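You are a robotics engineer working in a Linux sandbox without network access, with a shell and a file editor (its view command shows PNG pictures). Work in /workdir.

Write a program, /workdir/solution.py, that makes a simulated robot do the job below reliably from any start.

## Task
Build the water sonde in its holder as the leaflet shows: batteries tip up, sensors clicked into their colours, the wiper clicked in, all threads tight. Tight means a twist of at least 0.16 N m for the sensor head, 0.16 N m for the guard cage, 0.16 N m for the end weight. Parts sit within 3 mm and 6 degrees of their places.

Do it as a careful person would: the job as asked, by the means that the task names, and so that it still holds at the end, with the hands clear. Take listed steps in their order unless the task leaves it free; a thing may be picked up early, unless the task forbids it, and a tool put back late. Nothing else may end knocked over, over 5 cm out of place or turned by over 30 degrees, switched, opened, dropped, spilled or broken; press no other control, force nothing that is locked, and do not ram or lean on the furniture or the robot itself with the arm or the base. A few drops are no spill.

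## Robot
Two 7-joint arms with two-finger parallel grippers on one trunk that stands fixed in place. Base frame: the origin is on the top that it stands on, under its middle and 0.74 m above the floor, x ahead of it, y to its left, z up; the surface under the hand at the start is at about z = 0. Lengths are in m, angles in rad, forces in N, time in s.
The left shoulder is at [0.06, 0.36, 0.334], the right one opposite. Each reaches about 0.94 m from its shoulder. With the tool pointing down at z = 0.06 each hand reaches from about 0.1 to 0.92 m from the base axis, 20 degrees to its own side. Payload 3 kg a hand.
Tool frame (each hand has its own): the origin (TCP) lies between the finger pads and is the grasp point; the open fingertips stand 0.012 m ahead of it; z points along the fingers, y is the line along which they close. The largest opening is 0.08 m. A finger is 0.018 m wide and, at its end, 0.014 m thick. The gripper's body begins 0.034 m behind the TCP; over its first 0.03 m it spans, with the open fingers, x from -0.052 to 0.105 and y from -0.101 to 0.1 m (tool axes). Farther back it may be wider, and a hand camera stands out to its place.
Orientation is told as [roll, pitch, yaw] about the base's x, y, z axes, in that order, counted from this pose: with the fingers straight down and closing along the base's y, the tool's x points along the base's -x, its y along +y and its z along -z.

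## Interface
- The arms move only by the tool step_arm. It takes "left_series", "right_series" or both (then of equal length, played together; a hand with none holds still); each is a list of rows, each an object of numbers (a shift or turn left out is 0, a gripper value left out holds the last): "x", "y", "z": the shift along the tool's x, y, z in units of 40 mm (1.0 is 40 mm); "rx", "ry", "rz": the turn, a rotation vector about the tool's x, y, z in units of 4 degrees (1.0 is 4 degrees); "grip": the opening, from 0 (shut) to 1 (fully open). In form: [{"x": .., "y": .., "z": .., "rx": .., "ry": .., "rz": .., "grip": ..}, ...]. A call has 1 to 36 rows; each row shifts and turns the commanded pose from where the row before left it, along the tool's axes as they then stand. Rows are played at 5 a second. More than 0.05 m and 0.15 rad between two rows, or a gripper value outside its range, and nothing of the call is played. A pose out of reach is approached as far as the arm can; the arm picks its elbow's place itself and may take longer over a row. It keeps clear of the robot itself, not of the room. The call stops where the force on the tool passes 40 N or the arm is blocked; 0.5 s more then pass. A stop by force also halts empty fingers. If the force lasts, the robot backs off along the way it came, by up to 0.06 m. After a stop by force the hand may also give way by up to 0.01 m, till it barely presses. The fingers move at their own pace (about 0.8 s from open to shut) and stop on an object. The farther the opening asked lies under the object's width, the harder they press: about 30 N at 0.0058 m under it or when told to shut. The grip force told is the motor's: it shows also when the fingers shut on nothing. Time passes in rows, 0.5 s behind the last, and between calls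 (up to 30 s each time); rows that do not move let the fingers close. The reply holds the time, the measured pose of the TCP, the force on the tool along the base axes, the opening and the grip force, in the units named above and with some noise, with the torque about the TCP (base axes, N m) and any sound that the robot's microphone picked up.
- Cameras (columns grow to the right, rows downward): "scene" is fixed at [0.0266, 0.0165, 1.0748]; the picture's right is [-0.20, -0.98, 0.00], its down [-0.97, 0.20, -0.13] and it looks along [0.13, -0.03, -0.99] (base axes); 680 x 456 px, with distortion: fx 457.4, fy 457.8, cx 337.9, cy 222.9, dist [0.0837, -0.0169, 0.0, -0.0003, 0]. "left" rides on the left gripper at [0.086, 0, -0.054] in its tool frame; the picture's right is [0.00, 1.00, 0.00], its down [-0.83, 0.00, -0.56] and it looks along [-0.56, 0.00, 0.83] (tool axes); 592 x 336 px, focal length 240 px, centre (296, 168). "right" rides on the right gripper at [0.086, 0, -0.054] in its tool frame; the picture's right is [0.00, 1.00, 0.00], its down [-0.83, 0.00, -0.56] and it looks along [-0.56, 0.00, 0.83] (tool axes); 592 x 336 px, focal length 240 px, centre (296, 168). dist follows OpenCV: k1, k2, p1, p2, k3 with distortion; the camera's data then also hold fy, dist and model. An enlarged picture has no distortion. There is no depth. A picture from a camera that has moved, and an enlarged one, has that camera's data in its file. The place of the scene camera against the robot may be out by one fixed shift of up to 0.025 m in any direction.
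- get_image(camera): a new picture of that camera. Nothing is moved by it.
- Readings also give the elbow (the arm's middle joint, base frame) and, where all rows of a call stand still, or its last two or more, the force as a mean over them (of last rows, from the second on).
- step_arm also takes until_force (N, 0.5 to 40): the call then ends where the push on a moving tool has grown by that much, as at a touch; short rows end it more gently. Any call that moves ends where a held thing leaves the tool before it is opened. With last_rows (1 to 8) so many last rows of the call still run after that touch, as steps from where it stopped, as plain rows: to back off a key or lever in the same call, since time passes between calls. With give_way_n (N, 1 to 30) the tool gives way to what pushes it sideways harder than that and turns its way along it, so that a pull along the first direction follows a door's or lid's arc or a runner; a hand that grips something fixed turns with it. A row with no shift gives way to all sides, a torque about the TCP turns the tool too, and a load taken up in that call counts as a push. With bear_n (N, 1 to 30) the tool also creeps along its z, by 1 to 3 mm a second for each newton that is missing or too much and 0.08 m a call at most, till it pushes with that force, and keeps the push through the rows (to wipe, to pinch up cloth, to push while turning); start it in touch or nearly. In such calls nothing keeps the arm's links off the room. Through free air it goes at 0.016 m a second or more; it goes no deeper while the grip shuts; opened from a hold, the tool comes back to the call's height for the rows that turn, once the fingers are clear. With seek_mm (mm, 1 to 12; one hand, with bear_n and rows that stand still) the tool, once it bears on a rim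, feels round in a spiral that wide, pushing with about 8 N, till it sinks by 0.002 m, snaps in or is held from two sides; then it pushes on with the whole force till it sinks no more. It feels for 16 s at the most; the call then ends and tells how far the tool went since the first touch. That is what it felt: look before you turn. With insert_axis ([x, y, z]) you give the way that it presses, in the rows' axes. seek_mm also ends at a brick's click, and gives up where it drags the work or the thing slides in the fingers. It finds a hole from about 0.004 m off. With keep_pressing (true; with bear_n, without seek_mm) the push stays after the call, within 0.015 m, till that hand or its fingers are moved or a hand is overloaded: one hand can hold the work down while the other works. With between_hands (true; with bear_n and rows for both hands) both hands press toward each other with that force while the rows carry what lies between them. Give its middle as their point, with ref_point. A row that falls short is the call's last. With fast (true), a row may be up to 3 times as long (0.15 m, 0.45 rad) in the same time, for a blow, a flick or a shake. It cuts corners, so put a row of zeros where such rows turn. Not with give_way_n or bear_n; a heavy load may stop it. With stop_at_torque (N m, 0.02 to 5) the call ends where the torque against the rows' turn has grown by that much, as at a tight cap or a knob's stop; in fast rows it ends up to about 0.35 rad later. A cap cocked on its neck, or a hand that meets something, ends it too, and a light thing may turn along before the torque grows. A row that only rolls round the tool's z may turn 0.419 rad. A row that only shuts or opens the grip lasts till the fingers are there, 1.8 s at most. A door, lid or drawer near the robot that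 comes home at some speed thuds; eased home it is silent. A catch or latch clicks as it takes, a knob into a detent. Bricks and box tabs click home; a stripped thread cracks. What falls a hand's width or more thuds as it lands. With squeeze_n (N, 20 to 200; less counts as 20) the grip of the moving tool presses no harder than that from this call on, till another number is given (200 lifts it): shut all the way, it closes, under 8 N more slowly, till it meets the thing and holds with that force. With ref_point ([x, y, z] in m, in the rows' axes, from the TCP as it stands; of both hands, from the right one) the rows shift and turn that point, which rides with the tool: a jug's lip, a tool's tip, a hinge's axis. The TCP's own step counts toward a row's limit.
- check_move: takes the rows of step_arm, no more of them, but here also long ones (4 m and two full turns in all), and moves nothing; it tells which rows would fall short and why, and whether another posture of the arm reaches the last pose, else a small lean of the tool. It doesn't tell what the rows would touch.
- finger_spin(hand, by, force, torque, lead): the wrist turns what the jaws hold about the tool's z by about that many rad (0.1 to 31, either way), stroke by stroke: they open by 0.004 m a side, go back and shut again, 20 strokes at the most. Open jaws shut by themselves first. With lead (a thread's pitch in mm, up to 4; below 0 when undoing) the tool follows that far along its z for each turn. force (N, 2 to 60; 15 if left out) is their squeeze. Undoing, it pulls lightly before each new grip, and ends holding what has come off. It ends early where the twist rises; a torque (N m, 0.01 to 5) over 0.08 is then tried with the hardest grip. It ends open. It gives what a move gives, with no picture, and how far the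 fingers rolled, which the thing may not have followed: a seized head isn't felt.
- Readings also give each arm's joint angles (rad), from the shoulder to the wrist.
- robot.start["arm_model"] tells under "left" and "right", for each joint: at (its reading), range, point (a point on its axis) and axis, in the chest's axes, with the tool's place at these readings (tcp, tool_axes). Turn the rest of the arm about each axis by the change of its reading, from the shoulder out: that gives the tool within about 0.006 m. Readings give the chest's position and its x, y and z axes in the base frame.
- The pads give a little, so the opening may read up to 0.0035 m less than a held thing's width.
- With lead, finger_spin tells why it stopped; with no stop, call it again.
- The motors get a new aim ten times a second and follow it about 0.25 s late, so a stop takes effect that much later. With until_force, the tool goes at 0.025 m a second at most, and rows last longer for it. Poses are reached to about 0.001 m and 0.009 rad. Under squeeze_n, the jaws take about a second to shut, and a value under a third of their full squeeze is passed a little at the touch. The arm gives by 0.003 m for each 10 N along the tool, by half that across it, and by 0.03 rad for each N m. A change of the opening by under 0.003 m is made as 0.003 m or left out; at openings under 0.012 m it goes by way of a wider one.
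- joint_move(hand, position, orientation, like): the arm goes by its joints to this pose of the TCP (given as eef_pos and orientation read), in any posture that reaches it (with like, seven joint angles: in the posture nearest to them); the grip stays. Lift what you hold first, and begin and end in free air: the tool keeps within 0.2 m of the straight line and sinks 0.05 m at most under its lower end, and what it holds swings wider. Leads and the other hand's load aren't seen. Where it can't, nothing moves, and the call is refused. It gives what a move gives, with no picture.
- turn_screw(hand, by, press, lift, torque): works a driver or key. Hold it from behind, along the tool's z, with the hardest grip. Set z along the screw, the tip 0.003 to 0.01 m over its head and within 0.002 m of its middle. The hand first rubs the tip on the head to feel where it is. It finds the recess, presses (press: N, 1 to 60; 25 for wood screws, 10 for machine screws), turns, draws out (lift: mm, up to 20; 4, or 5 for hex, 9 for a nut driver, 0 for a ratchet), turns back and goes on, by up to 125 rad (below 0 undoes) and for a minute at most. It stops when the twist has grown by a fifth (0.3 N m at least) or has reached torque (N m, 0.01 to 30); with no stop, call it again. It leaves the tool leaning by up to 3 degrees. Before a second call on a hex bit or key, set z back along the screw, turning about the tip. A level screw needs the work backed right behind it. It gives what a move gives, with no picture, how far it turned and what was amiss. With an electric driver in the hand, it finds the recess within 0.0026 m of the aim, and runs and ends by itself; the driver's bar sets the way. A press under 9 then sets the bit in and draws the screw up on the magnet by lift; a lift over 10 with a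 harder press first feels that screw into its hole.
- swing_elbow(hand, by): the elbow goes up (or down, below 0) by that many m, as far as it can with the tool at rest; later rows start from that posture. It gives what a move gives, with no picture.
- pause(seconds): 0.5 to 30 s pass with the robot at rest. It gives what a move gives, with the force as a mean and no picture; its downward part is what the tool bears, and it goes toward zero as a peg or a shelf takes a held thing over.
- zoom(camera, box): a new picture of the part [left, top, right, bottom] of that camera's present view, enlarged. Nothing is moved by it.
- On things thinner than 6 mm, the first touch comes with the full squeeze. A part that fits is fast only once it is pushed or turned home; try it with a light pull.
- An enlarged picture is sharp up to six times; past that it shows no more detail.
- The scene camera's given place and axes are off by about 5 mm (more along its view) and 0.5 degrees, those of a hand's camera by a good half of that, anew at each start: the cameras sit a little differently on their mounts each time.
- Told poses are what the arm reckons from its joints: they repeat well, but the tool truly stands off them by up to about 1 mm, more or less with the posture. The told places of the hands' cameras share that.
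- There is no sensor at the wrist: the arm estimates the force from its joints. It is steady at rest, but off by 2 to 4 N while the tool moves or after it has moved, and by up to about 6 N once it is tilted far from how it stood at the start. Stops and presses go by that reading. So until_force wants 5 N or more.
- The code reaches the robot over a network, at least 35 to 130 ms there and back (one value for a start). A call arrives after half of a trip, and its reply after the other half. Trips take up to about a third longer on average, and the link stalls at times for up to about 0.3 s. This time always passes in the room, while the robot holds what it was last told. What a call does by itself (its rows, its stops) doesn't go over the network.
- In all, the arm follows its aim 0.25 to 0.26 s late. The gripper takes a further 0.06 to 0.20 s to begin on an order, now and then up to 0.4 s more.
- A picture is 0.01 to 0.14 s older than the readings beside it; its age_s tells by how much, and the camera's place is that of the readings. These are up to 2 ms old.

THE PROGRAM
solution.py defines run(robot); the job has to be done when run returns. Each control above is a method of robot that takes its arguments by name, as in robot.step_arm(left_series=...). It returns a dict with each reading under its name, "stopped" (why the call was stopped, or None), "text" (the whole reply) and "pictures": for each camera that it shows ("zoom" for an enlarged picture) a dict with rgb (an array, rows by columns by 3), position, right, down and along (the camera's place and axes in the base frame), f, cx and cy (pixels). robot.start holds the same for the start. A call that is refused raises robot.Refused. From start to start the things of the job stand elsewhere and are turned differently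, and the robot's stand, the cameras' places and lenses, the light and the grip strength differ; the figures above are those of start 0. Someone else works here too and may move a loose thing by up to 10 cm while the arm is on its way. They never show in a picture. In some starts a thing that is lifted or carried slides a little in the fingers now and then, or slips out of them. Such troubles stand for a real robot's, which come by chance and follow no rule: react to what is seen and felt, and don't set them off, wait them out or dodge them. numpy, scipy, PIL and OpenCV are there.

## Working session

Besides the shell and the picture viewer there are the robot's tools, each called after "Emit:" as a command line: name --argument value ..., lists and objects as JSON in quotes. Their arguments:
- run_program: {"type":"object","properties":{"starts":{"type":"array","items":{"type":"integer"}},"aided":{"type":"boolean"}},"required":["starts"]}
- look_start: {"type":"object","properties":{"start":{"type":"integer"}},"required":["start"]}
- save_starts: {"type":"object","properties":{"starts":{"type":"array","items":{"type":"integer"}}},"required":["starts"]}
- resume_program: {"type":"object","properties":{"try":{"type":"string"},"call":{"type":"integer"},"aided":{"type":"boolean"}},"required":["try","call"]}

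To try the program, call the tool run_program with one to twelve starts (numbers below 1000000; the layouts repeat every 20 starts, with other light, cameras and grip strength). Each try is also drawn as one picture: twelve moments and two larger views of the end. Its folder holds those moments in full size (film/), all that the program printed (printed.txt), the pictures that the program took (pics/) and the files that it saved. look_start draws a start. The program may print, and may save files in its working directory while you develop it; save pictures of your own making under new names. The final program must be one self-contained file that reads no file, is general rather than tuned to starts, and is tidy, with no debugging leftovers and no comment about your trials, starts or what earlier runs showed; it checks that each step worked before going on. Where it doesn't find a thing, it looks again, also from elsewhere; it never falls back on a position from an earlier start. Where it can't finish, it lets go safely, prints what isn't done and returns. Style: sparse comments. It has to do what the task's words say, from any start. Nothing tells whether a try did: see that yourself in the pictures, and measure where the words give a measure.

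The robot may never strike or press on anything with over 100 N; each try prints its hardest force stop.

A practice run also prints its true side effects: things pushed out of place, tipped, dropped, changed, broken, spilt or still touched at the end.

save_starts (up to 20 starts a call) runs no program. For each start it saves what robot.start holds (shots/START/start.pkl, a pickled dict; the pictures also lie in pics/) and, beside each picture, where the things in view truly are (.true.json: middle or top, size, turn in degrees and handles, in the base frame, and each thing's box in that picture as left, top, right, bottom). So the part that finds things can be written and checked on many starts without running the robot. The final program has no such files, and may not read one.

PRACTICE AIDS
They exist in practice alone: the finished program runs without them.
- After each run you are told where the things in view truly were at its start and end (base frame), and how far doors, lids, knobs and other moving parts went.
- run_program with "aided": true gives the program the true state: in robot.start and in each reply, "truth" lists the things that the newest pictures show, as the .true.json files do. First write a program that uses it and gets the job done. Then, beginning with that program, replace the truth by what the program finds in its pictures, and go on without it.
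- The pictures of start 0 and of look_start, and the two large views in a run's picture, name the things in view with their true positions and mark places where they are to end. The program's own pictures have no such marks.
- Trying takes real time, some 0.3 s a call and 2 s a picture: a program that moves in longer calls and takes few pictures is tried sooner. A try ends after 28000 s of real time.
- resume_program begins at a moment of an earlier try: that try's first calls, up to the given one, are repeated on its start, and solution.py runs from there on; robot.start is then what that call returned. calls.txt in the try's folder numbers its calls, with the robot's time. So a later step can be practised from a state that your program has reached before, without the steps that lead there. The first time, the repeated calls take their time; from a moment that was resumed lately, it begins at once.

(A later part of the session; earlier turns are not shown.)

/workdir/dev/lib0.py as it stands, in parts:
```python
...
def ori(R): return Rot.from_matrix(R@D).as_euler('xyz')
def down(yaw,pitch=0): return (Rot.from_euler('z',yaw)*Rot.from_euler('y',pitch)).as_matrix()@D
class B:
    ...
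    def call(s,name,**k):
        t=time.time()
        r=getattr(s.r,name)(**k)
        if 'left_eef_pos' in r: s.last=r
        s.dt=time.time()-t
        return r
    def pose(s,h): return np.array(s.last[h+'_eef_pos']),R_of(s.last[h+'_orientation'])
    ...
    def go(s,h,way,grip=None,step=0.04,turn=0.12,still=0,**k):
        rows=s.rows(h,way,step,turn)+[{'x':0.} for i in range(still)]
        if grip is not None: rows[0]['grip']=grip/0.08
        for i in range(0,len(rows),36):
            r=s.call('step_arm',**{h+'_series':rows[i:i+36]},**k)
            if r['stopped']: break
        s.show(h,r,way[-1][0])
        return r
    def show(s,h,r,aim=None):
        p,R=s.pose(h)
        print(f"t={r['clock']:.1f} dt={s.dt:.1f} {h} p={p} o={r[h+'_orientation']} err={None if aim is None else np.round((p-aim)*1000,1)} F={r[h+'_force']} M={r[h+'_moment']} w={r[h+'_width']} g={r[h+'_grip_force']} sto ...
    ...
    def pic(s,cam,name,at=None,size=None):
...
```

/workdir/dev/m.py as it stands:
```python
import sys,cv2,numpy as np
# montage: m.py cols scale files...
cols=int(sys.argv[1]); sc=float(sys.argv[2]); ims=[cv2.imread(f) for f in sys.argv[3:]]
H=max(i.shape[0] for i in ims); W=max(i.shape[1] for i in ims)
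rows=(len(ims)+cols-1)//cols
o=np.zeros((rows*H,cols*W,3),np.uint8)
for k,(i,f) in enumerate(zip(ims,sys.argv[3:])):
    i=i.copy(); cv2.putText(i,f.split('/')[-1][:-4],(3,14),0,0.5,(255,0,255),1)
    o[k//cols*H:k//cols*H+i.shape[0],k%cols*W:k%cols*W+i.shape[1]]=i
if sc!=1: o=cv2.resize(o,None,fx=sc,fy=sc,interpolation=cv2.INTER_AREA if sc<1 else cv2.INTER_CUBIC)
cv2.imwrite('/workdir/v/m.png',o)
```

View /workdir/v/m1.png

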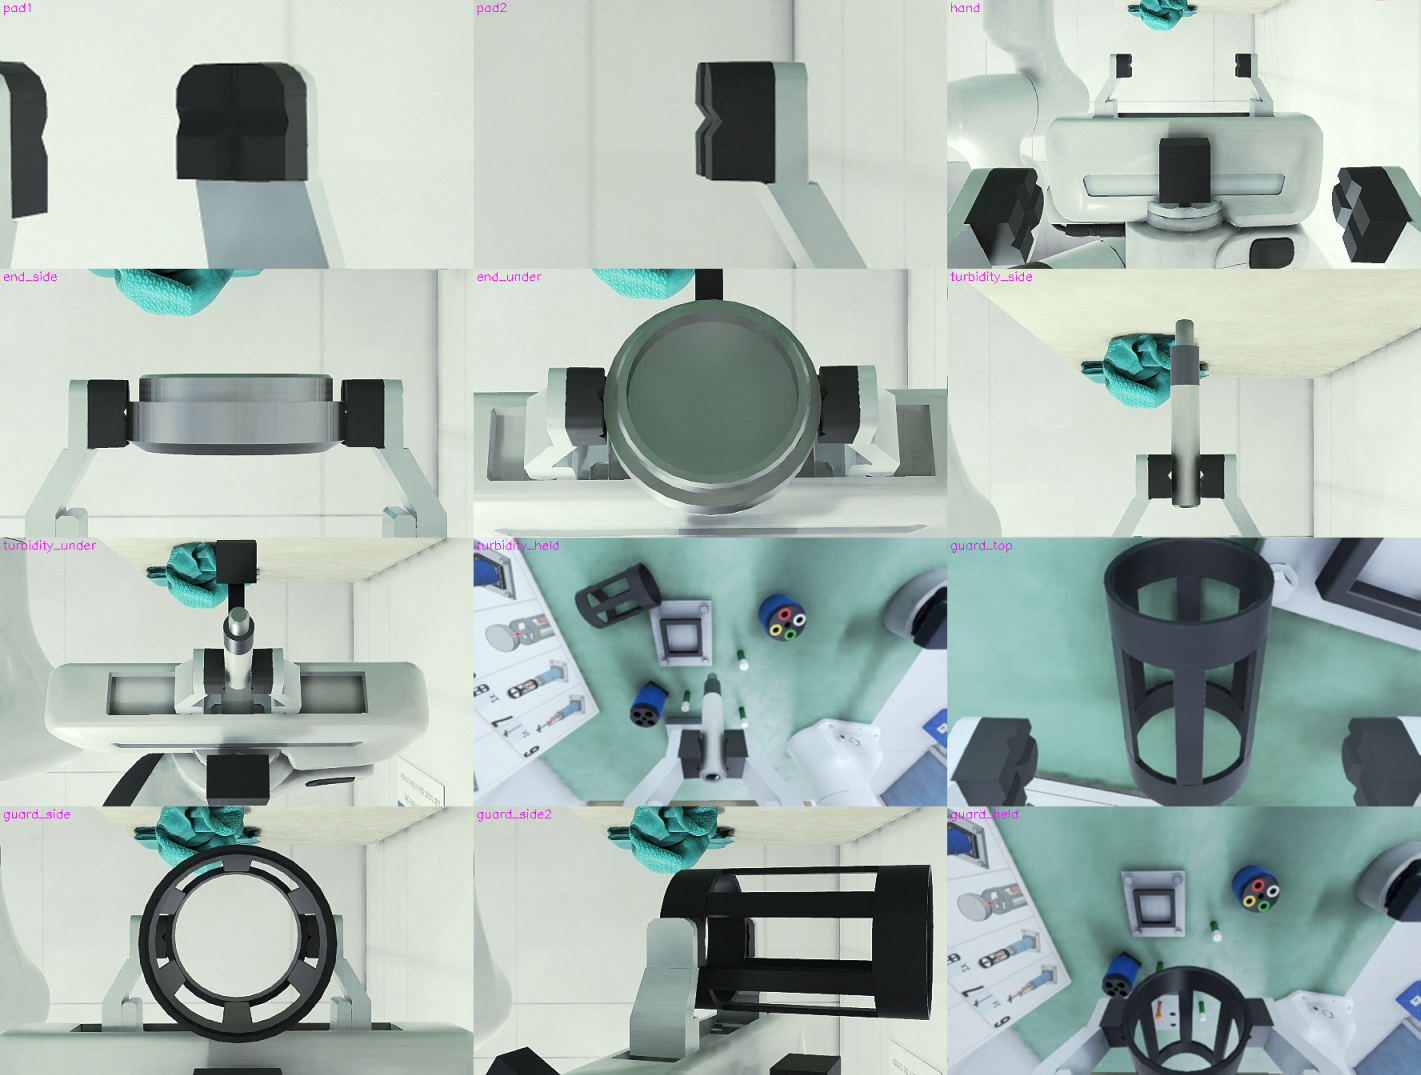

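View /workdir/v/m.png

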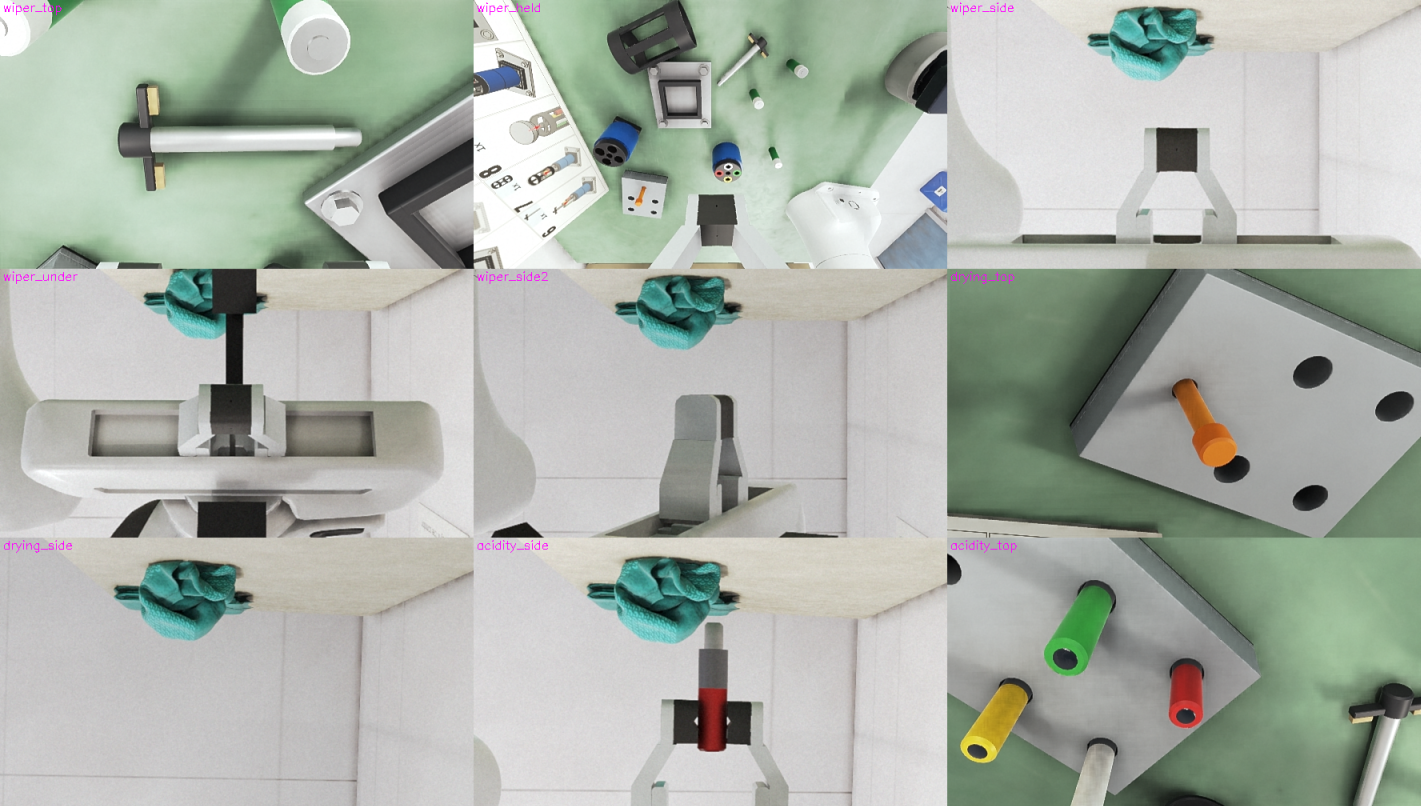

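```bash
cd /workdir; python3 - <<'E'
import pickle,numpy as np
for i in range(20):
    s=pickle.load(open(f'shots/{i}/start.pkl','rb'))
    print(i,[ (round(p['f']),p['cx'],p['cy'],p.get('model'),p['rgb'].shape[:2]) for c,p in s['pictures'].items()], s['left_eef_pos'], s['right_eef_pos'], s['left_orientation'][2], s['chest position'])
E
cat > dev/rect.py <<'E'
import sys,pickle,cv2,numpy as np
def rect(p,o,ex,ey,w,h,s=8,gamma=0.6):
    u,v=np.meshgrid(np.arange(-w/2,w/2,1/s),np.arange(-h/2,h/2,1/s))
    P=np.array(o)+(u[...,None]*np.array(ex)+v[...,None]*np.array(ey))/1000
    d=P-p['position']; z=d@p['along']
    im=cv2.remap(p['rgb'][:,:,::-1],(p['cx']+p['f']*(d@p['right'])/z).astype('f4'),(p['cy']+p['f']*(d@p['down'])/z).astype('f4'),cv2.INTER_CUBIC)
    im=(255*(im/255.)**gamma).astype('u1')
    for x in range(-int(w/2)//5*5,int(w/2)+1,5):
        X=int((x+w/2)*s); cv2.line(im,(X,0),(X,10 if x%10 else 16),(255,0,255),1)
        if x%10==0: cv2.putText(im,str(x),(X+2,26),0,0.35,(255,0,255),1)
    for y in range(-int(h/2)//5*5,int(h/2)+1,5):
        Y=int((y+h/2)*s); cv2.line(im,(0,Y),(10 if y%10 else 16,Y),(255,0,255),1)
        if y%10==0: cv2.putText(im,str(y),(18,Y+3),0,0.35,(255,0,255),1)
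    return im
L=lambda f: pickle.load(open(f+'.pkl','rb'))
E
python3 - <<'E'
import sys; sys.path.insert(0,'dev')
from rect import *
X,Y,Z=np.eye(3)
a=rect(L('runs/005_start3/battery_top'),[0.458,0.075,0.074],Y,X,70,70,6,0.5)
b=rect(L('runs/005_start3/sensor_top'),[0.161,0.045,0.058],-X,Y,70,70,6,0.5)
c=rect(L('runs/006_start7/wiper_top'),[0.287,-0.007,0.006],np.array([.695,.719,0]),np.array([.719,-.695,0]),110,70,6,0.8)
d=rect(L('runs/006_start16/guard_side2'),[0.33+0.0376,0.0137,0.2585],np.array([.94,.342,0]),Z,110,70,6,0.5)
e=rect(L('runs/005_start3/battery_side'),[0.33,0,0.247],X,Z,70,90,6,0.5)
f=rect(L('runs/005_start3/sensor_side'),[0.33,0,0.253],X,Z,70,90,6,0.5)
g=rect(L('runs/006_start16/turbidity_side'),[0.33,0,0.23],X,Z,40,90,6,0.8)
h=rect(L('runs/006_start16/end_side'),[0.33,0,0.255],X,Z,70,90,6,0.8)
W=1500
pad=lambda i: np.pad(i,((0,0),(0,W-i.shape[1]),(0,0)))
cv2.imwrite('v/m.png',np.vstack([pad(np.hstack([a,b,c])),pad(np.hstack([e,f,g,h]))]))
cv2.imwrite('v/m1.png',d)
E
```

```text
0 [(457, 337.9, 222.9, 'radial', (456, 680)), (240, 296.0, 168.0, None, (336, 592)), (240, 296.0, 168.0, None, (336, 592))] [0.4664, 0.3768, 0.2982] [0.5572, -0.0561, 0.3287] 0.0 [-0.0, -0.0001, 0.3341]
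1 [(579, 337.9, 222.9, 'radial', (456, 680)), (240, 296.0, 168.0, None, (336, 592)), (240, 296.0, 168.0, None, (336, 592))] [0.6096, 0.064, 0.3265] [0.5315, -0.4358, 0.2657] 0.0 [-0.0001, 0.0, 0.3339]
2 [(466, 337.9, 222.9, 'radial', (456, 680)), (240, 296.0, 168.0, None, (336, 592)), (240, 296.0, 168.0, None, (336, 592))] [0.4795, 0.2885, 0.3004] [0.6071, -0.1886, 0.2706] 0.0 [0.0002, 0.0002, 0.334]
3 [(576, 337.9, 222.9, 'radial', (456, 680)), (240, 296.0, 168.0, None, (336, 592)), (240, 296.0, 168.0, None, (336, 592))] [0.677, 0.1703, 0.264] [0.5736, -0.3508, 0.3408] 0.0 [-0.0, -0.0, 0.334]
4 [(615, 337.9, 222.9, 'radial', (456, 680)), (240, 296.0, 168.0, None, (336, 592)), (240, 296.0, 168.0, None, (336, 592))] [0.5891, 0.0226, 0.2435] [0.4246, -0.3989, 0.3493] 0.0 [0.0, -0.0001, 0.3338]
5 [(502, 337.9, 222.9, 'radial', (456, 680)), (240, 296.0, 168.0, None, (336, 592)), (240, 296.0, 168.0, None, (336, 592))] [0.622, 0.3144, 0.2549] [0.5652, -0.1939, 0.2922] 0.0 [-0.0001, -0.0001, 0.3339]
6 [(498, 337.9, 222.9, 'radial', (456, 680)), (240, 296.0, 168.0, None, (336, 592)), (240, 296.0, 168.0, None, (336, 592))] [0.6307, 0.2299, 0.2486] [0.5933, -0.2605, 0.2997] 0.0 [-0.0, 0.0001, 0.334]
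7 [(526, 337.9, 222.9, 'radial', (456, 680)), (240, 296.0, 168.0, None, (336, 592)), (240, 296.0, 168.0, None, (336, 592))] [0.5528, 0.2461, 0.2527] [0.5463, -0.1873, 0.327] 0.0 [-0.0, -0.0, 0.334]
8 [(615, 337.9, 222.9, 'radial', (456, 680)), (240, 296.0, 168.0, None, (336, 592)), (240, 296.0, 168.0, None, (336, 592))] [0.5685, 0.1622, 0.3185] [0.4428, -0.2658, 0.3224] 0.0 [0.0, -0.0, 0.334]
9 [(520, 337.9, 222.9, 'radial', (456, 680)), (240, 296.0, 168.0, None, (336, 592)), (240, 296.0, 168.0, None, (336, 592))] [0.5663, 0.295, 0.3398] [0.5875, -0.1522, 0.2866] 0.0 [0.0, -0.0001, 0.3341]
10 [(615, 337.9, 222.9, 'radial', (456, 680)), (240, 296.0, 168.0, None, (336, 592)), (240, 296.0, 168.0, None, (336, 592))] [0.6024, 0.0398, 0.307] [0.4133, -0.4541, 0.3504] 0.0 [-0.0001, -0.0002, 0.3341]
11 [(420, 337.9, 222.9, 'radial', (456, 680)), (240, 296.0, 168.0, None, (336, 592)), (240, 296.0, 168.0, None, (336, 592))] [0.5532, 0.0864, 0.2468] [0.5504, -0.3654, 0.2406] 0.0 [0.0001, 0.0001, 0.334]
12 [(417, 337.9, 222.9, 'radial', (456, 680)), (240, 296.0, 168.0, None, (336, 592)), (240, 296.0, 168.0, None, (336, 592))] [0.5428, 0.2168, 0.3119] [0.5548, -0.1532, 0.3274] 0.0 [-0.0001, 0.0, 0.334]
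13 [(403, 337.9, 222.9, 'radial', (456, 680)), (240, 296.0, 168.0, None, (336, 592)), (240, 296.0, 168.0, None, (336, 592))] [0.5558, 0.0753, 0.2746] [0.4707, -0.3622, 0.338] 0.002 [-0.0001, 0.0001, 0.3341]
14 [(435, 337.9, 222.9, 'radial', (456, 680)), (240, 296.0, 168.0, None, (336, 592)), (240, 296.0, 168.0, None, (336, 592))] [0.4939, 0.2543, 0.3113] [0.5924, -0.2604, 0.2538] 0.002 [-0.0001, 0.0001, 0.334]
15 [(492, 337.9, 222.9, 'radial', (456, 680)), (240, 296.0, 168.0, None, (336, 592)), (240, 296.0, 168.0, None, (336, 592))] [0.556, 0.0634, 0.2686] [0.4551, -0.3909, 0.346] 0.0 [-0.0, -0.0, 0.3341]
16 [(440, 337.9, 222.9, 'radial', (456, 680)), (240, 296.0, 168.0, None, (336, 592)), (240, 296.0, 168.0, None, (336, 592))] [0.5844, 0.3533, 0.3199] [0.6394, -0.1216, 0.336] 0.0 [-0.0001, 0.0001, 0.3339]
17 [(570, 337.9, 222.9, 'radial', (456, 680)), (240, 296.0, 168.0, None, (336, 592)), (240, 296.0, 168.0, None, (336, 592))] [0.5018, 0.3029, 0.2686] [0.6173, -0.1601, 0.2791] -0.002 [0.0001, 0.0002, 0.334]
18 [(570, 337.9, 222.9, 'radial', (456, 680)), (240, 296.0, 168.0, None, (336, 592)), (240, 296.0, 168.0, None, (336, 592))] [0.4839, 0.1914, 0.3307] [0.6451, -0.266, 0.3404] 0.004 [-0.0002, 0.0001, 0.3341]
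19 [(451, 337.9, 222.9, 'radial', (456, 680)), (240, 296.0, 168.0, None, (336, 592)), (240, 296.0, 168.0, None, (336, 592))] [0.6247, 0.3084, 0.3338] [0.6312, -0.1834, 0.331] 0.0 [-0.0001, 0.0001, 0.3338]
```

View /workdir/v/m.png

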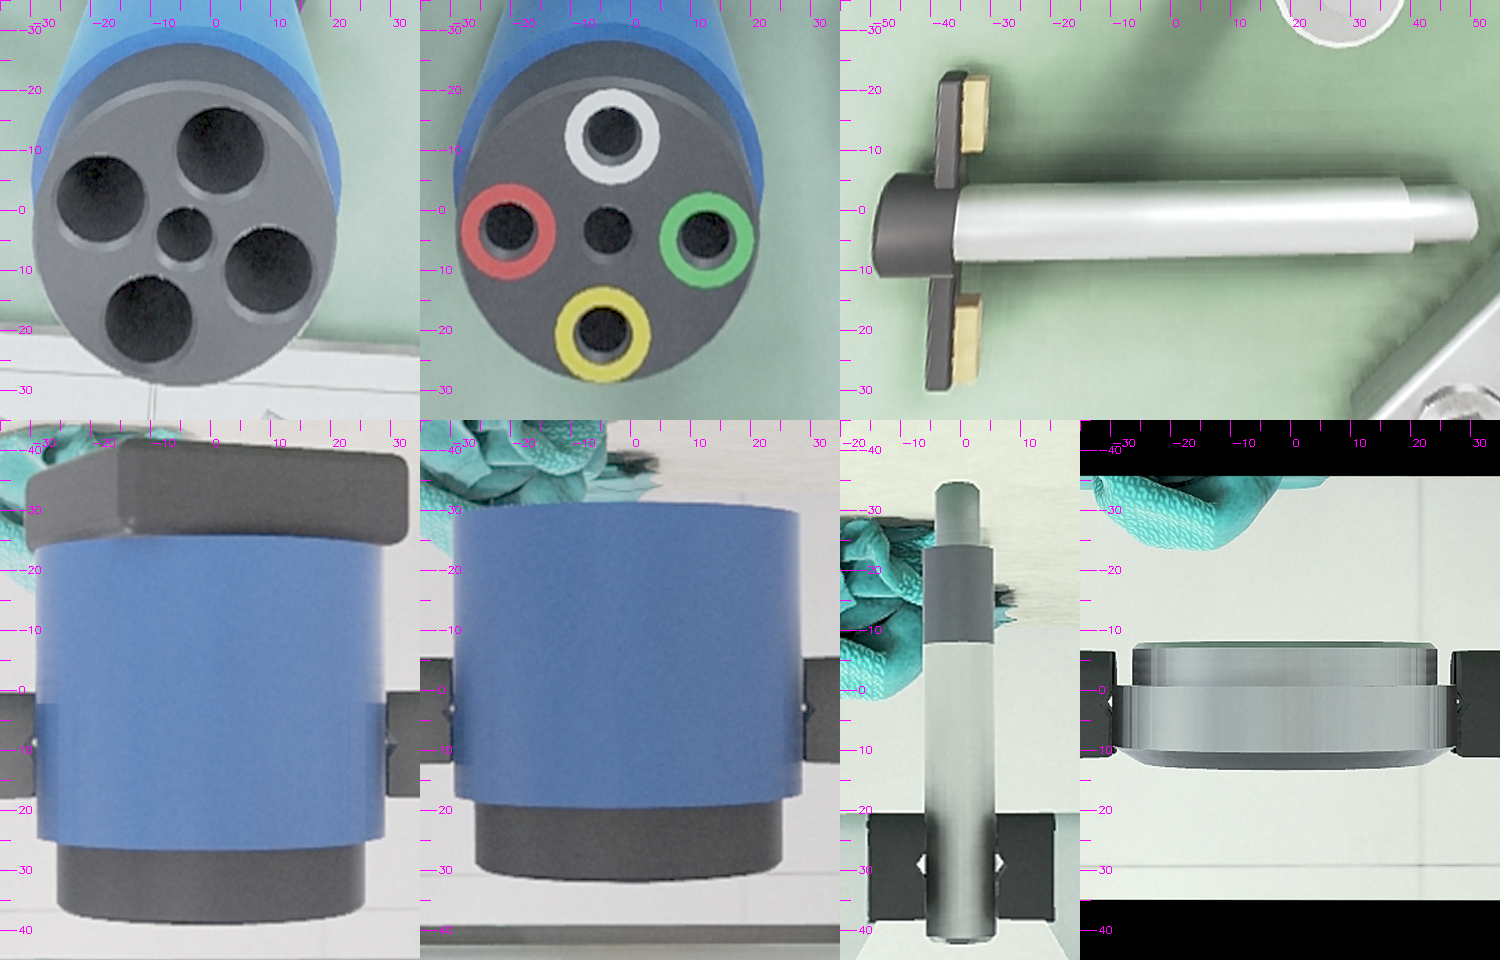

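View /workdir/v/m1.png

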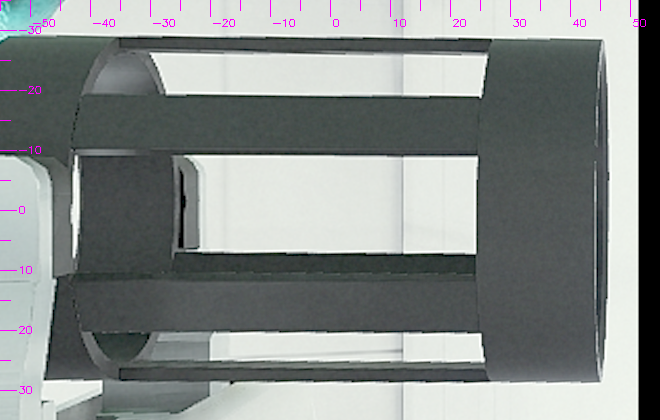

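```bash
cd /workdir; cat > solution.py <<'E'
import sys; sys.path.insert(0,'/workdir/dev')
from lib0 import *
def run(robot):
    b=B(robot)
    rad=np.radians
    b.go('left',[([0.35,0.45,0.4],down(0))])
    b.go('right',[([0.45,-0.2,0.35],down(0))])
    t=time.time()
    for az in (-45,0,45,80):
      for r in (0.115,0.14,0.17,0.2,0.23,0.26,0.29):
        s=''
        for yaw in range(-180,180,45):
            P=[0.06+r*np.cos(rad(az)),-0.36+r*np.sin(rad(az)),0.045]
            rows=b.rows('right',[(P,down(rad(yaw+az)))],9,9)
            x=b.call('check_move',right_series=rows)['text']
            s+=' '+('ok' if 'every row' in x else 'AP' if 'another posture' in x else 'ln' if 'lean' in x else '--')
            if 'lean' in x and yaw==0: print(x)
        print(az,r,s)
    print(time.time()-t)
    H=np.array([0.39,0.058,0.02])
    for k,yaw in enumerate((0,70,140,-70)):
        b.go('right',[(H+[0,0,0.13],down(rad(yaw)))],still=3)
        b.pic('right',f'holder{k}',at=H,size=0.16)
    b.go('right',[(H+[0,0,0.05],down(rad(0)))],still=3)
    b.pic('right',f'holder4',at=H,size=0.1)
    C=np.array([0.406,-0.044,0.029])
    for k,yaw in enumerate((112,22,-68)):
        R=down(rad(yaw),0.597)
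        b.go('right',[(H+[0,0,0.2],None),(C+[0,0,0.22]-R@[0.086,0,-0.054],R)],still=3)
        b.pic('right',f'cage{k}',at=C,size=0.12)
    b.go('right',[([0.45,0.08,0.25],down(0,0))],still=3)
    for k,y in enumerate((0.16,0.08,0.0)):
        b.go('right',[([0.5,y,0.16],down(0,-0.3))],still=3)
        b.pic('right',f'leaf{k}',at=[0.61,y,0.07],size=0.14)
E
```

```text
(no output)
```

Emit:
run_program --starts '[27]' --aided true

```text
start 27: the program ran to its end; ended at 36 s after 260 calls; force stops 0; side effects: none; picture: runs/007_start27/film.png
truly, at the start (base frame, m): battery housing middle [0.496, 0.12, 0.037], turned -33.0 degrees; green battery middle [0.205, 0.166, 0.025], turned -88.0 degrees; green battery middle [0.27, 0.369, 0.025], turned 8.0 degrees; green battery middle [0.206, -0.006, 0.025], turned 108.0 degrees; green battery middle [0.259, 0.042, 0.025], turned -102.0 degrees; drying capsule middle [0.481, 0.259, 0.036], turned -103.0 degrees; sensor head middle [0.299, 0.177, 0.029], turned 1.0 degrees; acidity sensor middle [0.294, -0.142, 0.032], turned -89.0 degrees; conductivity sensor middle [0.351, -0.186, 0.036], turned -89.0 degrees; oxygen sensor middle [0.295, -0.187, 0.04], turned -89.0 degrees; turbidity sensor middle [0.35, -0.141, 0.044], turned -89.0 degrees; wiper middle [0.287, -0.007, 0.006], turned 136.0 degrees; guard cage middle [0.406, -0.044, 0.029], turned 22.0 degrees; end weight middle [0.211, -0.335, 0.01], turned 53.0 degrees; leaflet middle [0.681, 0.083, 0.133], turned -88.0 degrees; sensor block middle [0.323, -0.186, 0.015], turned -89.0 degrees
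truly, at the end (base frame, m): battery housing middle [0.496, 0.12, 0.037], turned -33.0 degrees; green battery middle [0.205, 0.166, 0.025], turned -88.0 degrees; green battery middle [0.27, 0.369, 0.025], turned 8.0 degrees; green battery middle [0.206, -0.006, 0.025], turned 108.0 degrees; green battery middle [0.259, 0.042, 0.025], turned -102.0 degrees; drying capsule middle [0.481, 0.259, 0.036], turned -103.0 degrees; sensor head middle [0.299, 0.177, 0.029], turned 1.0 degrees; acidity sensor middle [0.294, -0.142, 0.032], turned -89.0 degrees; conductivity sensor middle [0.351, -0.186, 0.036], turned -89.0 degrees; oxygen sensor middle [0.295, -0.187, 0.04], turned -89.0 degrees; turbidity sensor middle [0.35, -0.141, 0.044], turned -89.0 degrees; wiper middle [0.287, -0.007, 0.006], turned 136.0 degrees; guard cage middle [0.406, -0.044, 0.029], turned 22.0 degrees; end weight middle [0.211, -0.335, 0.01], turned 53.0 degrees; sensor block middle [0.323, -0.186, 0.015], turned -89.0 degrees; leaflet middle [0.681, 0.083, 0.133], turned -88.0 degrees
003, -0.916] err=[ 0.7 -0.7 59.5] F=[0.0, 0.0, 0.3] M=[-0.05, -0.05, 0.19] w=0.0799 g=0.1 stop=None [('right hand out of reach, approached as far as the arm can', 'row 4 (row 4: joint 7 at its end (1 is at the shoulder); short by 0.007 m and 0.105 rad)')]
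t=30.1 dt=0.6 right p=[0.3896 0.0581 0.22  ] o=[-0.003, 0.002, -0.906] err=[-1.1 64.3 64. ] F=[-0.3, -0.4, 0.0] M=[-0.05, -0.04, 0.19] w=0.0799 g=0.0 stop=None [('right hand out of reach, approached as far as the arm can', 'row 4 (row 4: joint 2, 7 at its end (1 is at the shoulder); short by 0.003 m and 0.105 rad)')]
t=31.2 dt=0.4 right p=[0.3891 0.0573 0.22  ] o=[-0.003, 0.0, -0.906] err=[-54.7  86.   64. ] F=[-0.1, 0.1, -0.3] M=[-0.04, 0.01, 0.03] w=0.0799 g=0.0 stop=None [('right hand out of reach, approached as far as the arm can', 'row 2 (row 2: joint 2, 7 at its end (1 is at the shoulder); short by 0.01 m and 0.122 rad)')]
t=32.6 dt=0.6 right p=[0.3982 0.0125 0.1985] o=[0.017, 0.194, -1.005] err=[-23.1  94.3  42.5] F=[-0.9, -0.8, 1.2] M=[0.12, -0.01, 0.12] w=0.0799 g=0.1 stop=None [('right hand out of reach, approached as far as the arm can', 'row 4 (row 4: joint 2, 7 at its end (1 is at the shoulder); short by 0.028 m and 0.105 rad)')]
t=33.5 dt=0.3 right p=[0.3983 0.0132 0.1994] o=[0.017, 0.193, -1.004] err=[-51.7 -66.8 -50.6] F=[-1.3, -1.1, 0.3] M=[0.19, -0.11, 0.17] w=0.0799 g=0.1 stop=None [('right hand out of reach, approached as far as the arm can', 'row 1 (row 1: joint 2, 7 at its end (1 is at the shoulder); short by 0.011 m and 0.105 rad)')]
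t=34.3 dt=0.4 right p=[0.3983 0.0161 0.1996] o=[0.019, 0.185, -0.995] err=[-101.7 -143.9   39.6] F=[-1.2, -1.3, 0.2] M=[0.13, -0.2, 0.05] w=0.0799 g=0.1 stop=None [('right hand out of reach, approached as far as the arm can', 'row 1 (row 1: joint 2, 7 at its end (1 is at the shoulder); short by 0.016 m and 0.105 rad)')]
t=35.2 dt=0.4 right p=[0.3982 0.0161 0.1996] o=[0.019, 0.185, -0.995] err=[-101.8  -63.9   39.6] F=[-1.2, -1.4, 0.3] M=[0.13, -0.2, 0.06] w=0.0799 g=0.0 stop=None [('right hand out of reach, approached as far as the arm can', 'row 1 (row 1: joint 2, 7 at its end (1 is at the shoulder); short by 0.012 m and 0.105 rad)')]
t=36.0 dt=0.4 right p=[0.3973 0.0169 0.1984] o=[0.021, 0.176, -0.995] err=[-102.7   16.9   38.4] F=[-1.4, -2.0, 0.6] M=[0.14, -0.21, 0.02] w=0.0799 g=0.0 stop=None [('right hand out of reach, approached as far as the arm can', 'row 1 (row 1: joint 2, 7 at its end (1 is at the shoulder); short by 0.011 m and 0.105 rad)')]
```

```bash
cd /workdir; cut -c1-200 runs/007_start27/printed.txt | sed -n 3,42p; python3 dev/m.py 3 0.75 runs/007_start27/holder?.png
```

```text
-45 0.115  -- -- -- -- -- -- -- --
-45 0.14  -- -- -- -- -- -- -- --
-45 0.17  AP -- -- AP -- AP -- AP
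-45 0.2  AP AP AP AP -- AP AP AP
-45 0.23  AP AP AP AP AP AP AP AP
-45 0.26  AP AP AP AP AP AP AP AP
-45 0.29  AP AP ok ok ok ok ok ok
0 0.115  -- -- -- -- -- -- -- --
0 0.14  -- -- -- -- -- -- -- --
0 0.17  AP -- -- AP -- AP -- AP
0 0.2  AP AP -- AP -- AP -- AP
0 0.23  AP ok ok AP AP AP ok ok
0 0.26  AP ok ok ok ok ok ok ok
0 0.29  ok ok ok ok ok ok ok ok
45 0.115  -- -- -- -- -- -- -- --
45 0.14  -- -- -- -- -- -- -- --
45 0.17  AP -- -- -- -- AP -- AP
45 0.2  AP AP -- AP -- AP -- AP
45 0.23  ok ok ok ok ok ok ok ok
45 0.26  ok ok ok ok ok ok ok ok
45 0.29  AP ok ok ok ok ok ok ok
80 0.115  -- -- -- -- -- -- -- --
80 0.14  -- -- -- -- -- -- -- --
80 0.17  AP -- -- -- -- AP -- AP
80 0.2  AP AP -- AP -- AP -- AP
80 0.23  AP AP AP AP AP AP AP AP
80 0.26  AP ok ok ok ok ok ok AP
80 0.29  AP AP AP AP AP ok ok AP
40.12968707084656
t=14.6 dt=1.3 right p=[0.3901 0.058  0.1498] o=[0.0, 0.0, 0.0] err=[ 0.1  0.  -0.2] F=[-0.5, -1.4, 0.0] M=[0.03, -0.18, 0.09] w=0.0799 g=0.0 stop=None []
t=18.1 dt=1.4 right p=[0.3897 0.058  0.1497] o=[0.0, 0.0, 1.222] err=[-0.3  0.  -0.3] F=[0.0, -2.7, 0.6] M=[0.21, 0.01, 0.02] w=0.0799 g=0.2 stop=None []
t=21.5 dt=1.5 right p=[0.3904 0.058  0.1503] o=[0.005, -0.002, 2.445] err=[0.4 0.  0.3] F=[0.4, -0.6, -0.6] M=[0.03, 0.05, 0.04] w=0.0799 g=0.0 stop=None []
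t=27.1 dt=2.2 right p=[0.3899 0.0581 0.1504] o=[0.004, 0.004, -1.227] err=[-0.1  0.1  0.4] F=[0.1, -1.2, 0.8] M=[0.18, -0.04, 0.07] w=0.0799 g=0.1 stop=None []
t=28.7 dt=0.6 right p=[0.3907 0.0573 0.1295] o=[0.0, 0.003, -0.916] err=[ 0.7 -0.7 59.5] F=[0.0, 0.0, 0.3] M=[-0.05, -0.05, 0.19] w=0.0799 g=0.1 stop=None [('right hand out of reach, approached as far
t=30.1 dt=0.6 right p=[0.3896 0.0581 0.22  ] o=[-0.003, 0.002, -0.906] err=[-1.1 64.3 64. ] F=[-0.3, -0.4, 0.0] M=[-0.05, -0.04, 0.19] w=0.0799 g=0.0 stop=None [('right hand out of reach, approached a
t=31.2 dt=0.4 right p=[0.3891 0.0573 0.22  ] o=[-0.003, 0.0, -0.906] err=[-54.7  86.   64. ] F=[-0.1, 0.1, -0.3] M=[-0.04, 0.01, 0.03] w=0.0799 g=0.0 stop=None [('right hand out of reach, approached a
t=32.6 dt=0.6 right p=[0.3982 0.0125 0.1985] o=[0.017, 0.194, -1.005] err=[-23.1  94.3  42.5] F=[-0.9, -0.8, 1.2] M=[0.12, -0.01, 0.12] w=0.0799 g=0.1 stop=None [('right hand out of reach, approached 
t=33.5 dt=0.3 right p=[0.3983 0.0132 0.1994] o=[0.017, 0.193, -1.004] err=[-51.7 -66.8 -50.6] F=[-1.3, -1.1, 0.3] M=[0.19, -0.11, 0.17] w=0.0799 g=0.1 stop=None [('right hand out of reach, approached 
t=34.3 dt=0.4 right p=[0.3983 0.0161 0.1996] o=[0.019, 0.185, -0.995] err=[-101.7 -143.9   39.6] F=[-1.2, -1.3, 0.2] M=[0.13, -0.2, 0.05] w=0.0799 g=0.1 stop=None [('right hand out of reach, approache
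t=35.2 dt=0.4 right p=[0.3982 0.0161 0.1996] o=[0.019, 0.185, -0.995] err=[-101.8  -63.9   39.6] F=[-1.2, -1.4, 0.3] M=[0.13, -0.2, 0.06] w=0.0799 g=0.0 stop=None [('right hand out of reach, approache
```

View /workdir/v/m.png

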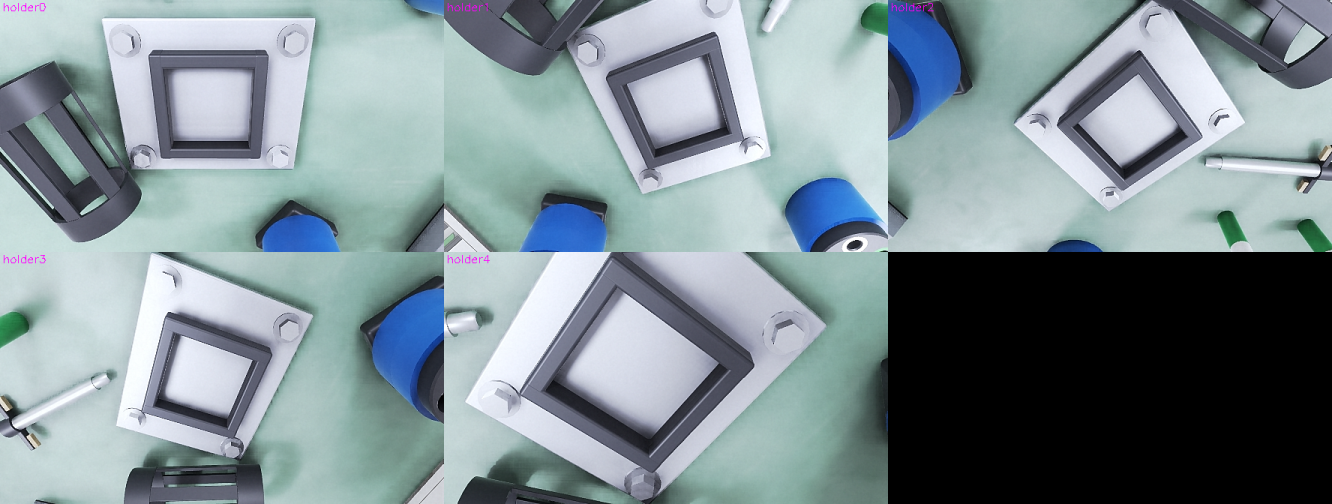

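```bash
cd /workdir; cat > dev/kin0.py <<'E'
import numpy as np
from scipy.spatial.transform import Rotation
def turn(v): return Rotation.from_rotvec(v).as_matrix()
def rotvec(m): return Rotation.from_matrix(m).as_rotvec()
class Chain:
    def __init__(self, model, chest):
        self.at = np.array(model["at"])
        self.low, self.high = np.array(model["range"]).T
        self.point = np.array(model["point"]) + chest
        self.axis = np.array(model["axis"])
        self.axis /= np.linalg.norm(self.axis,axis=1,keepdims=True)
        self.tcp = np.array(model["tcp"]) + chest
        self.tool = Rotation.from_matrix(np.array(model["tool_axes"]).T).as_matrix()
    def forward(self, q):
        q = np.atleast_2d(q)
        rot = np.tile(np.eye(3), (len(q), 1, 1)); shift = np.zeros((len(q), 3))
        points, axes = [], []
        for j in range(7):
            points.append(rot @ self.point[j] + shift)
            axes.append(rot @ self.axis[j])
            rot = rot @ turn(np.outer(q[:, j] - self.at[j], self.axis[j]))
            shift = points[-1] - rot @ self.point[j]
        return rot @ self.tcp + shift, rot @ self.tool, np.stack(points, 1), np.stack(axes, 1)
E
cat > solution.py <<'E'
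import sys; sys.path.insert(0,'/workdir/dev')
from lib0 import *
from kin0 import *
def run(robot):
    b=B(robot)
    rad=np.radians
    ch={h:Chain(robot.start['arm_model'][h],np.array(robot.start['chest position'])) for h in('left','right')}
    def jm(h,q):
        p,R,_,_=ch[h].forward(np.array(q)); t=b.last['clock']; q0=np.array(b.last[h+'_joint angles'])
        try:
            r=b.call('joint_move',hand=h,position=p[0].tolist(),orientation=ori(R[0]).tolist(),like=list(q))
        except robot.Refused as e:
            print('refused',q,e); return
        b.show(h,r,p[0]); print('   took',round(r['clock']-t,2),'maxdq',np.abs(q-q0).max().round(2),'q',r[h+'_joint angles'],q, 'fk err',np.round(1000*(ch[h].forward(np.array(r[h+'_joint angles']))[0][0]-r[h+'_eef_pos']),1))
    def Q(h): print('   q',b.last[h+'_joint angles'])
    for h in('left','right'):
        p,R=b.pose(h); b.go(h,[([p[0],p[1],0.4],None)])
    jm('left',[-1.57,-0.2,0,2.2,0,1.14,0])
    jm('right',[-0.5,-0.2,0,2.2,0,1.14,0])
    jm('right',[-1.57,-0.2,0,2.2,0,1.14,0])
    b.pic('left','l0'); b.pic('right','r0'); b.pic('scene','s0')
    jm('left',[-1.57,-0.2,0,2.2,0,0.2,0]); b.pic('left','l1')
    jm('right',[-1.57,-0.2,0,2.2,0,0.2,0]); b.pic('right','r1')
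    jm('right',[0.7,-0.2,0,2.4,0,0.94,0.7]); 
    jm('right',[0.7,-0.2,0,2.4,0,0.94,-2.3]); b.pic('right','r2')
    jm('right',[0.7,-0.1,0,2.4,0,0.84,-2.3]); 
    jm('right',[0.7,0.0,0,2.4,0,0.3,-2.3]);  b.pic('right','r3')
    jm('right',[0.7,0.0,0,2.0,0,0.0,0.7]);  b.pic('right','r4')
    jm('right',[-0.2,0.3,0.9,2.3,-0.3,0.7,0.7]); 
    p,R=b.pose('right')
    for i in range(2):
        b.go('right',[(p+[0,0,-0.06],None)]); Q('right')
        b.go('right',[(p,None)]); Q('right')
    b.go('right',[([0.3,-0.1,0.25],down(rad(120)))]); Q('right'); b.pic('right','r5')
    b.go('right',[([0.25,0.1,0.25],down(rad(200-40)))]); Q('right'); b.pic('right','r6')
    for k in range(6):
        r=b.call('step_arm',right_series=[{'x':0.0125}]); b.show('right',r)
E
```

```text
(no output)
```

Emit:
run_program --starts '[10]'

```text
start 10: the program ran to its end; ended at 52 s after 35 calls; force stops 0; side effects: none; picture: runs/008_start10/film.png
truly, at the start (base frame, m): battery housing middle [0.181, 0.063, 0.037], turned 97.0 degrees; green battery middle [0.33, 0.178, 0.025], turned -33.0 degrees; green battery middle [0.477, 0.117, 0.025], turned 59.0 degrees; green battery middle [0.614, 0.188, 0.025], turned 86.0 degrees; green battery middle [0.393, 0.248, 0.025], turned 111.0 degrees; drying capsule middle [0.337, 0.026, 0.036], turned -119.0 degrees; sensor head middle [0.302, -0.22, 0.029], turned 14.0 degrees; acidity sensor middle [0.246, -0.326, 0.032], turned -88.0 degrees; conductivity sensor middle [0.304, -0.369, 0.036], turned -88.0 degrees; oxygen sensor middle [0.248, -0.371, 0.04], turned -88.0 degrees; turbidity sensor middle [0.302, -0.324, 0.044], turned -88.0 degrees; wiper middle [0.443, -0.319, 0.006], turned -165.0 degrees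; guard cage middle [0.477, -0.514, 0.029], turned 60.0 degrees; end weight middle [0.489, -0.016, 0.01], turned 111.0 degrees; leaflet middle [0.679, -0.122, 0.133], turned -95.0 degrees; sensor block middle [0.276, -0.37, 0.015], turned -88.0 degrees
truly, at the end (base frame, m): battery housing middle [0.181, 0.063, 0.037], turned 97.0 degrees; green battery middle [0.33, 0.178, 0.025], turned -33.0 degrees; green battery middle [0.477, 0.117, 0.025], turned 59.0 degrees; green battery middle [0.614, 0.188, 0.025], turned 86.0 degrees; green battery middle [0.393, 0.248, 0.025], turned 111.0 degrees; drying capsule middle [0.337, 0.026, 0.036], turned -119.0 degrees; wiper middle [0.443, -0.319, 0.006], turned -165.0 degrees; guard cage middle [0.477, -0.514, 0.029], turned 60.0 degrees; end weight middle [0.489, -0.016, 0.01], turned 111.0 degrees; cell block middle [0.359, 0.065, 0.012], turned -119.0 degrees
 [-0.5  0.3 -0.5]
t=36.0 dt=1.1 right p=[ 0.4515 -0.0189  0.1637] o=[0.024, 0.042, 0.217] err=[-0.3 -0.2 -0.7] F=[2.4, 0.8, -0.4] M=[0.07, 0.51, 0.06] w=0.0801 g=0.1 stop=None []
   took 2.6 maxdq 0.85 q [-0.161, 0.286, 0.86, 2.302, -0.276, 0.695, 0.682] [-0.2, 0.3, 0.9, 2.3, -0.3, 0.7, 0.7] fk err [ 0.6 -0.6  0.3]
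t=37.1 dt=0.5 right p=[ 0.4518 -0.0181  0.1044] o=[0.024, 0.042, 0.217] err=[0.3 0.8 0.7] F=[1.6, -0.8, 0.0] M=[0.12, 0.37, 0.03] w=0.0801 g=0.1 stop=None []
   q [-0.045, 0.433, 0.719, 2.293, -0.443, 0.59, 0.794]
t=38.1 dt=0.5 right p=[ 0.4513 -0.019   0.164 ] o=[0.025, 0.04, 0.216] err=[-0.2 -0.1  0.3] F=[2.0, -0.2, -1.6] M=[0.07, 0.32, -0.13] w=0.0801 g=0.0 stop=None []
   q [-0.147, 0.279, 0.846, 2.306, -0.264, 0.691, 0.675]
t=39.2 dt=0.5 right p=[ 0.4511 -0.0193  0.1032] o=[0.024, 0.042, 0.218] err=[-0.4 -0.4 -0.5] F=[0.2, -1.4, -0.4] M=[0.18, 0.14, 0.08] w=0.0801 g=0.0 stop=None []
   q [-0.056, 0.438, 0.728, 2.297, -0.457, 0.588, 0.801]
t=40.3 dt=0.7 right p=[ 0.4516 -0.0194  0.1637] o=[0.024, 0.04, 0.217] err=[ 0.1 -0.5  0. ] F=[1.2, -0.9, -2.2] M=[0.15, 0.27, 0.05] w=0.0801 g=0.0 stop=None []
   q [-0.161, 0.284, 0.859, 2.304, -0.276, 0.693, 0.682]
t=44.1 dt=1.8 right p=[ 0.3005 -0.0991  0.2499] o=[0.0, -0.003, 2.094] err=[ 0.5  0.9 -0.1] F=[2.9, -0.3, -2.0] M=[0.12, 0.47, -0.11] w=0.0801 g=0.0 stop=None []
   q [0.192, -0.597, 0.665, 2.768, 0.457, 0.916, -1.618]
t=46.2 dt=1.0 right p=[0.2504 0.0998 0.2504] o=[0.002, 0.0, 2.789] err=[ 0.4 -0.2  0.4] F=[0.8, -0.7, -1.2] M=[0.22, 0.13, -0.08] w=0.0801 g=0.1 stop=None []
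   q [0.197, -0.073, 0.976, 2.344, 0.082, 0.843, -1.67]
t=47.2 dt=0.4 right p=[0.2506 0.0994 0.2504] o=[0.0, -0.002, 2.785] err=None F=[1.9, 1.0, -1.0] M=[0.03, 0.29, -0.09] w=0.0801 g=0.0 stop=None []
t=48.1 dt=0.4 right p=[0.2517 0.0996 0.2505] o=[0.0, -0.002, 2.785] err=None F=[0.9, 0.9, -0.5] M=[0.03, 0.25, -0.09] w=0.0801 g=0.1 stop=None []
t=48.9 dt=0.4 right p=[0.2516 0.0987 0.2506] o=[0.0, -0.002, 2.787] err=None F=[0.6, 1.2, 0.5] M=[0.0, 0.22, -0.06] w=0.0801 g=0.2 stop=None []
t=49.8 dt=0.4 right p=[0.2527 0.0989 0.2503] o=[0.002, -0.002, 2.785] err=None F=[0.0, -0.2, -0.2] M=[0.19, 0.17, -0.05] w=0.0801 g=0.1 stop=None []
t=50.6 dt=0.6 right p=[0.2527 0.0989 0.2504] o=[0.0, -0.002, 2.785] err=None F=[-0.1, -0.1, -0.2] M=[0.19, 0.18, -0.05] w=0.0801 g=0.1 stop=None []
t=51.5 dt=0.4 right p=[0.2527 0.0989 0.2504] o=[0.0, -0.002, 2.785] err=None F=[0.0, -0.2, -0.1] M=[0.18, 0.17, -0.05] w=0.0801 g=0.0 stop=None []
```

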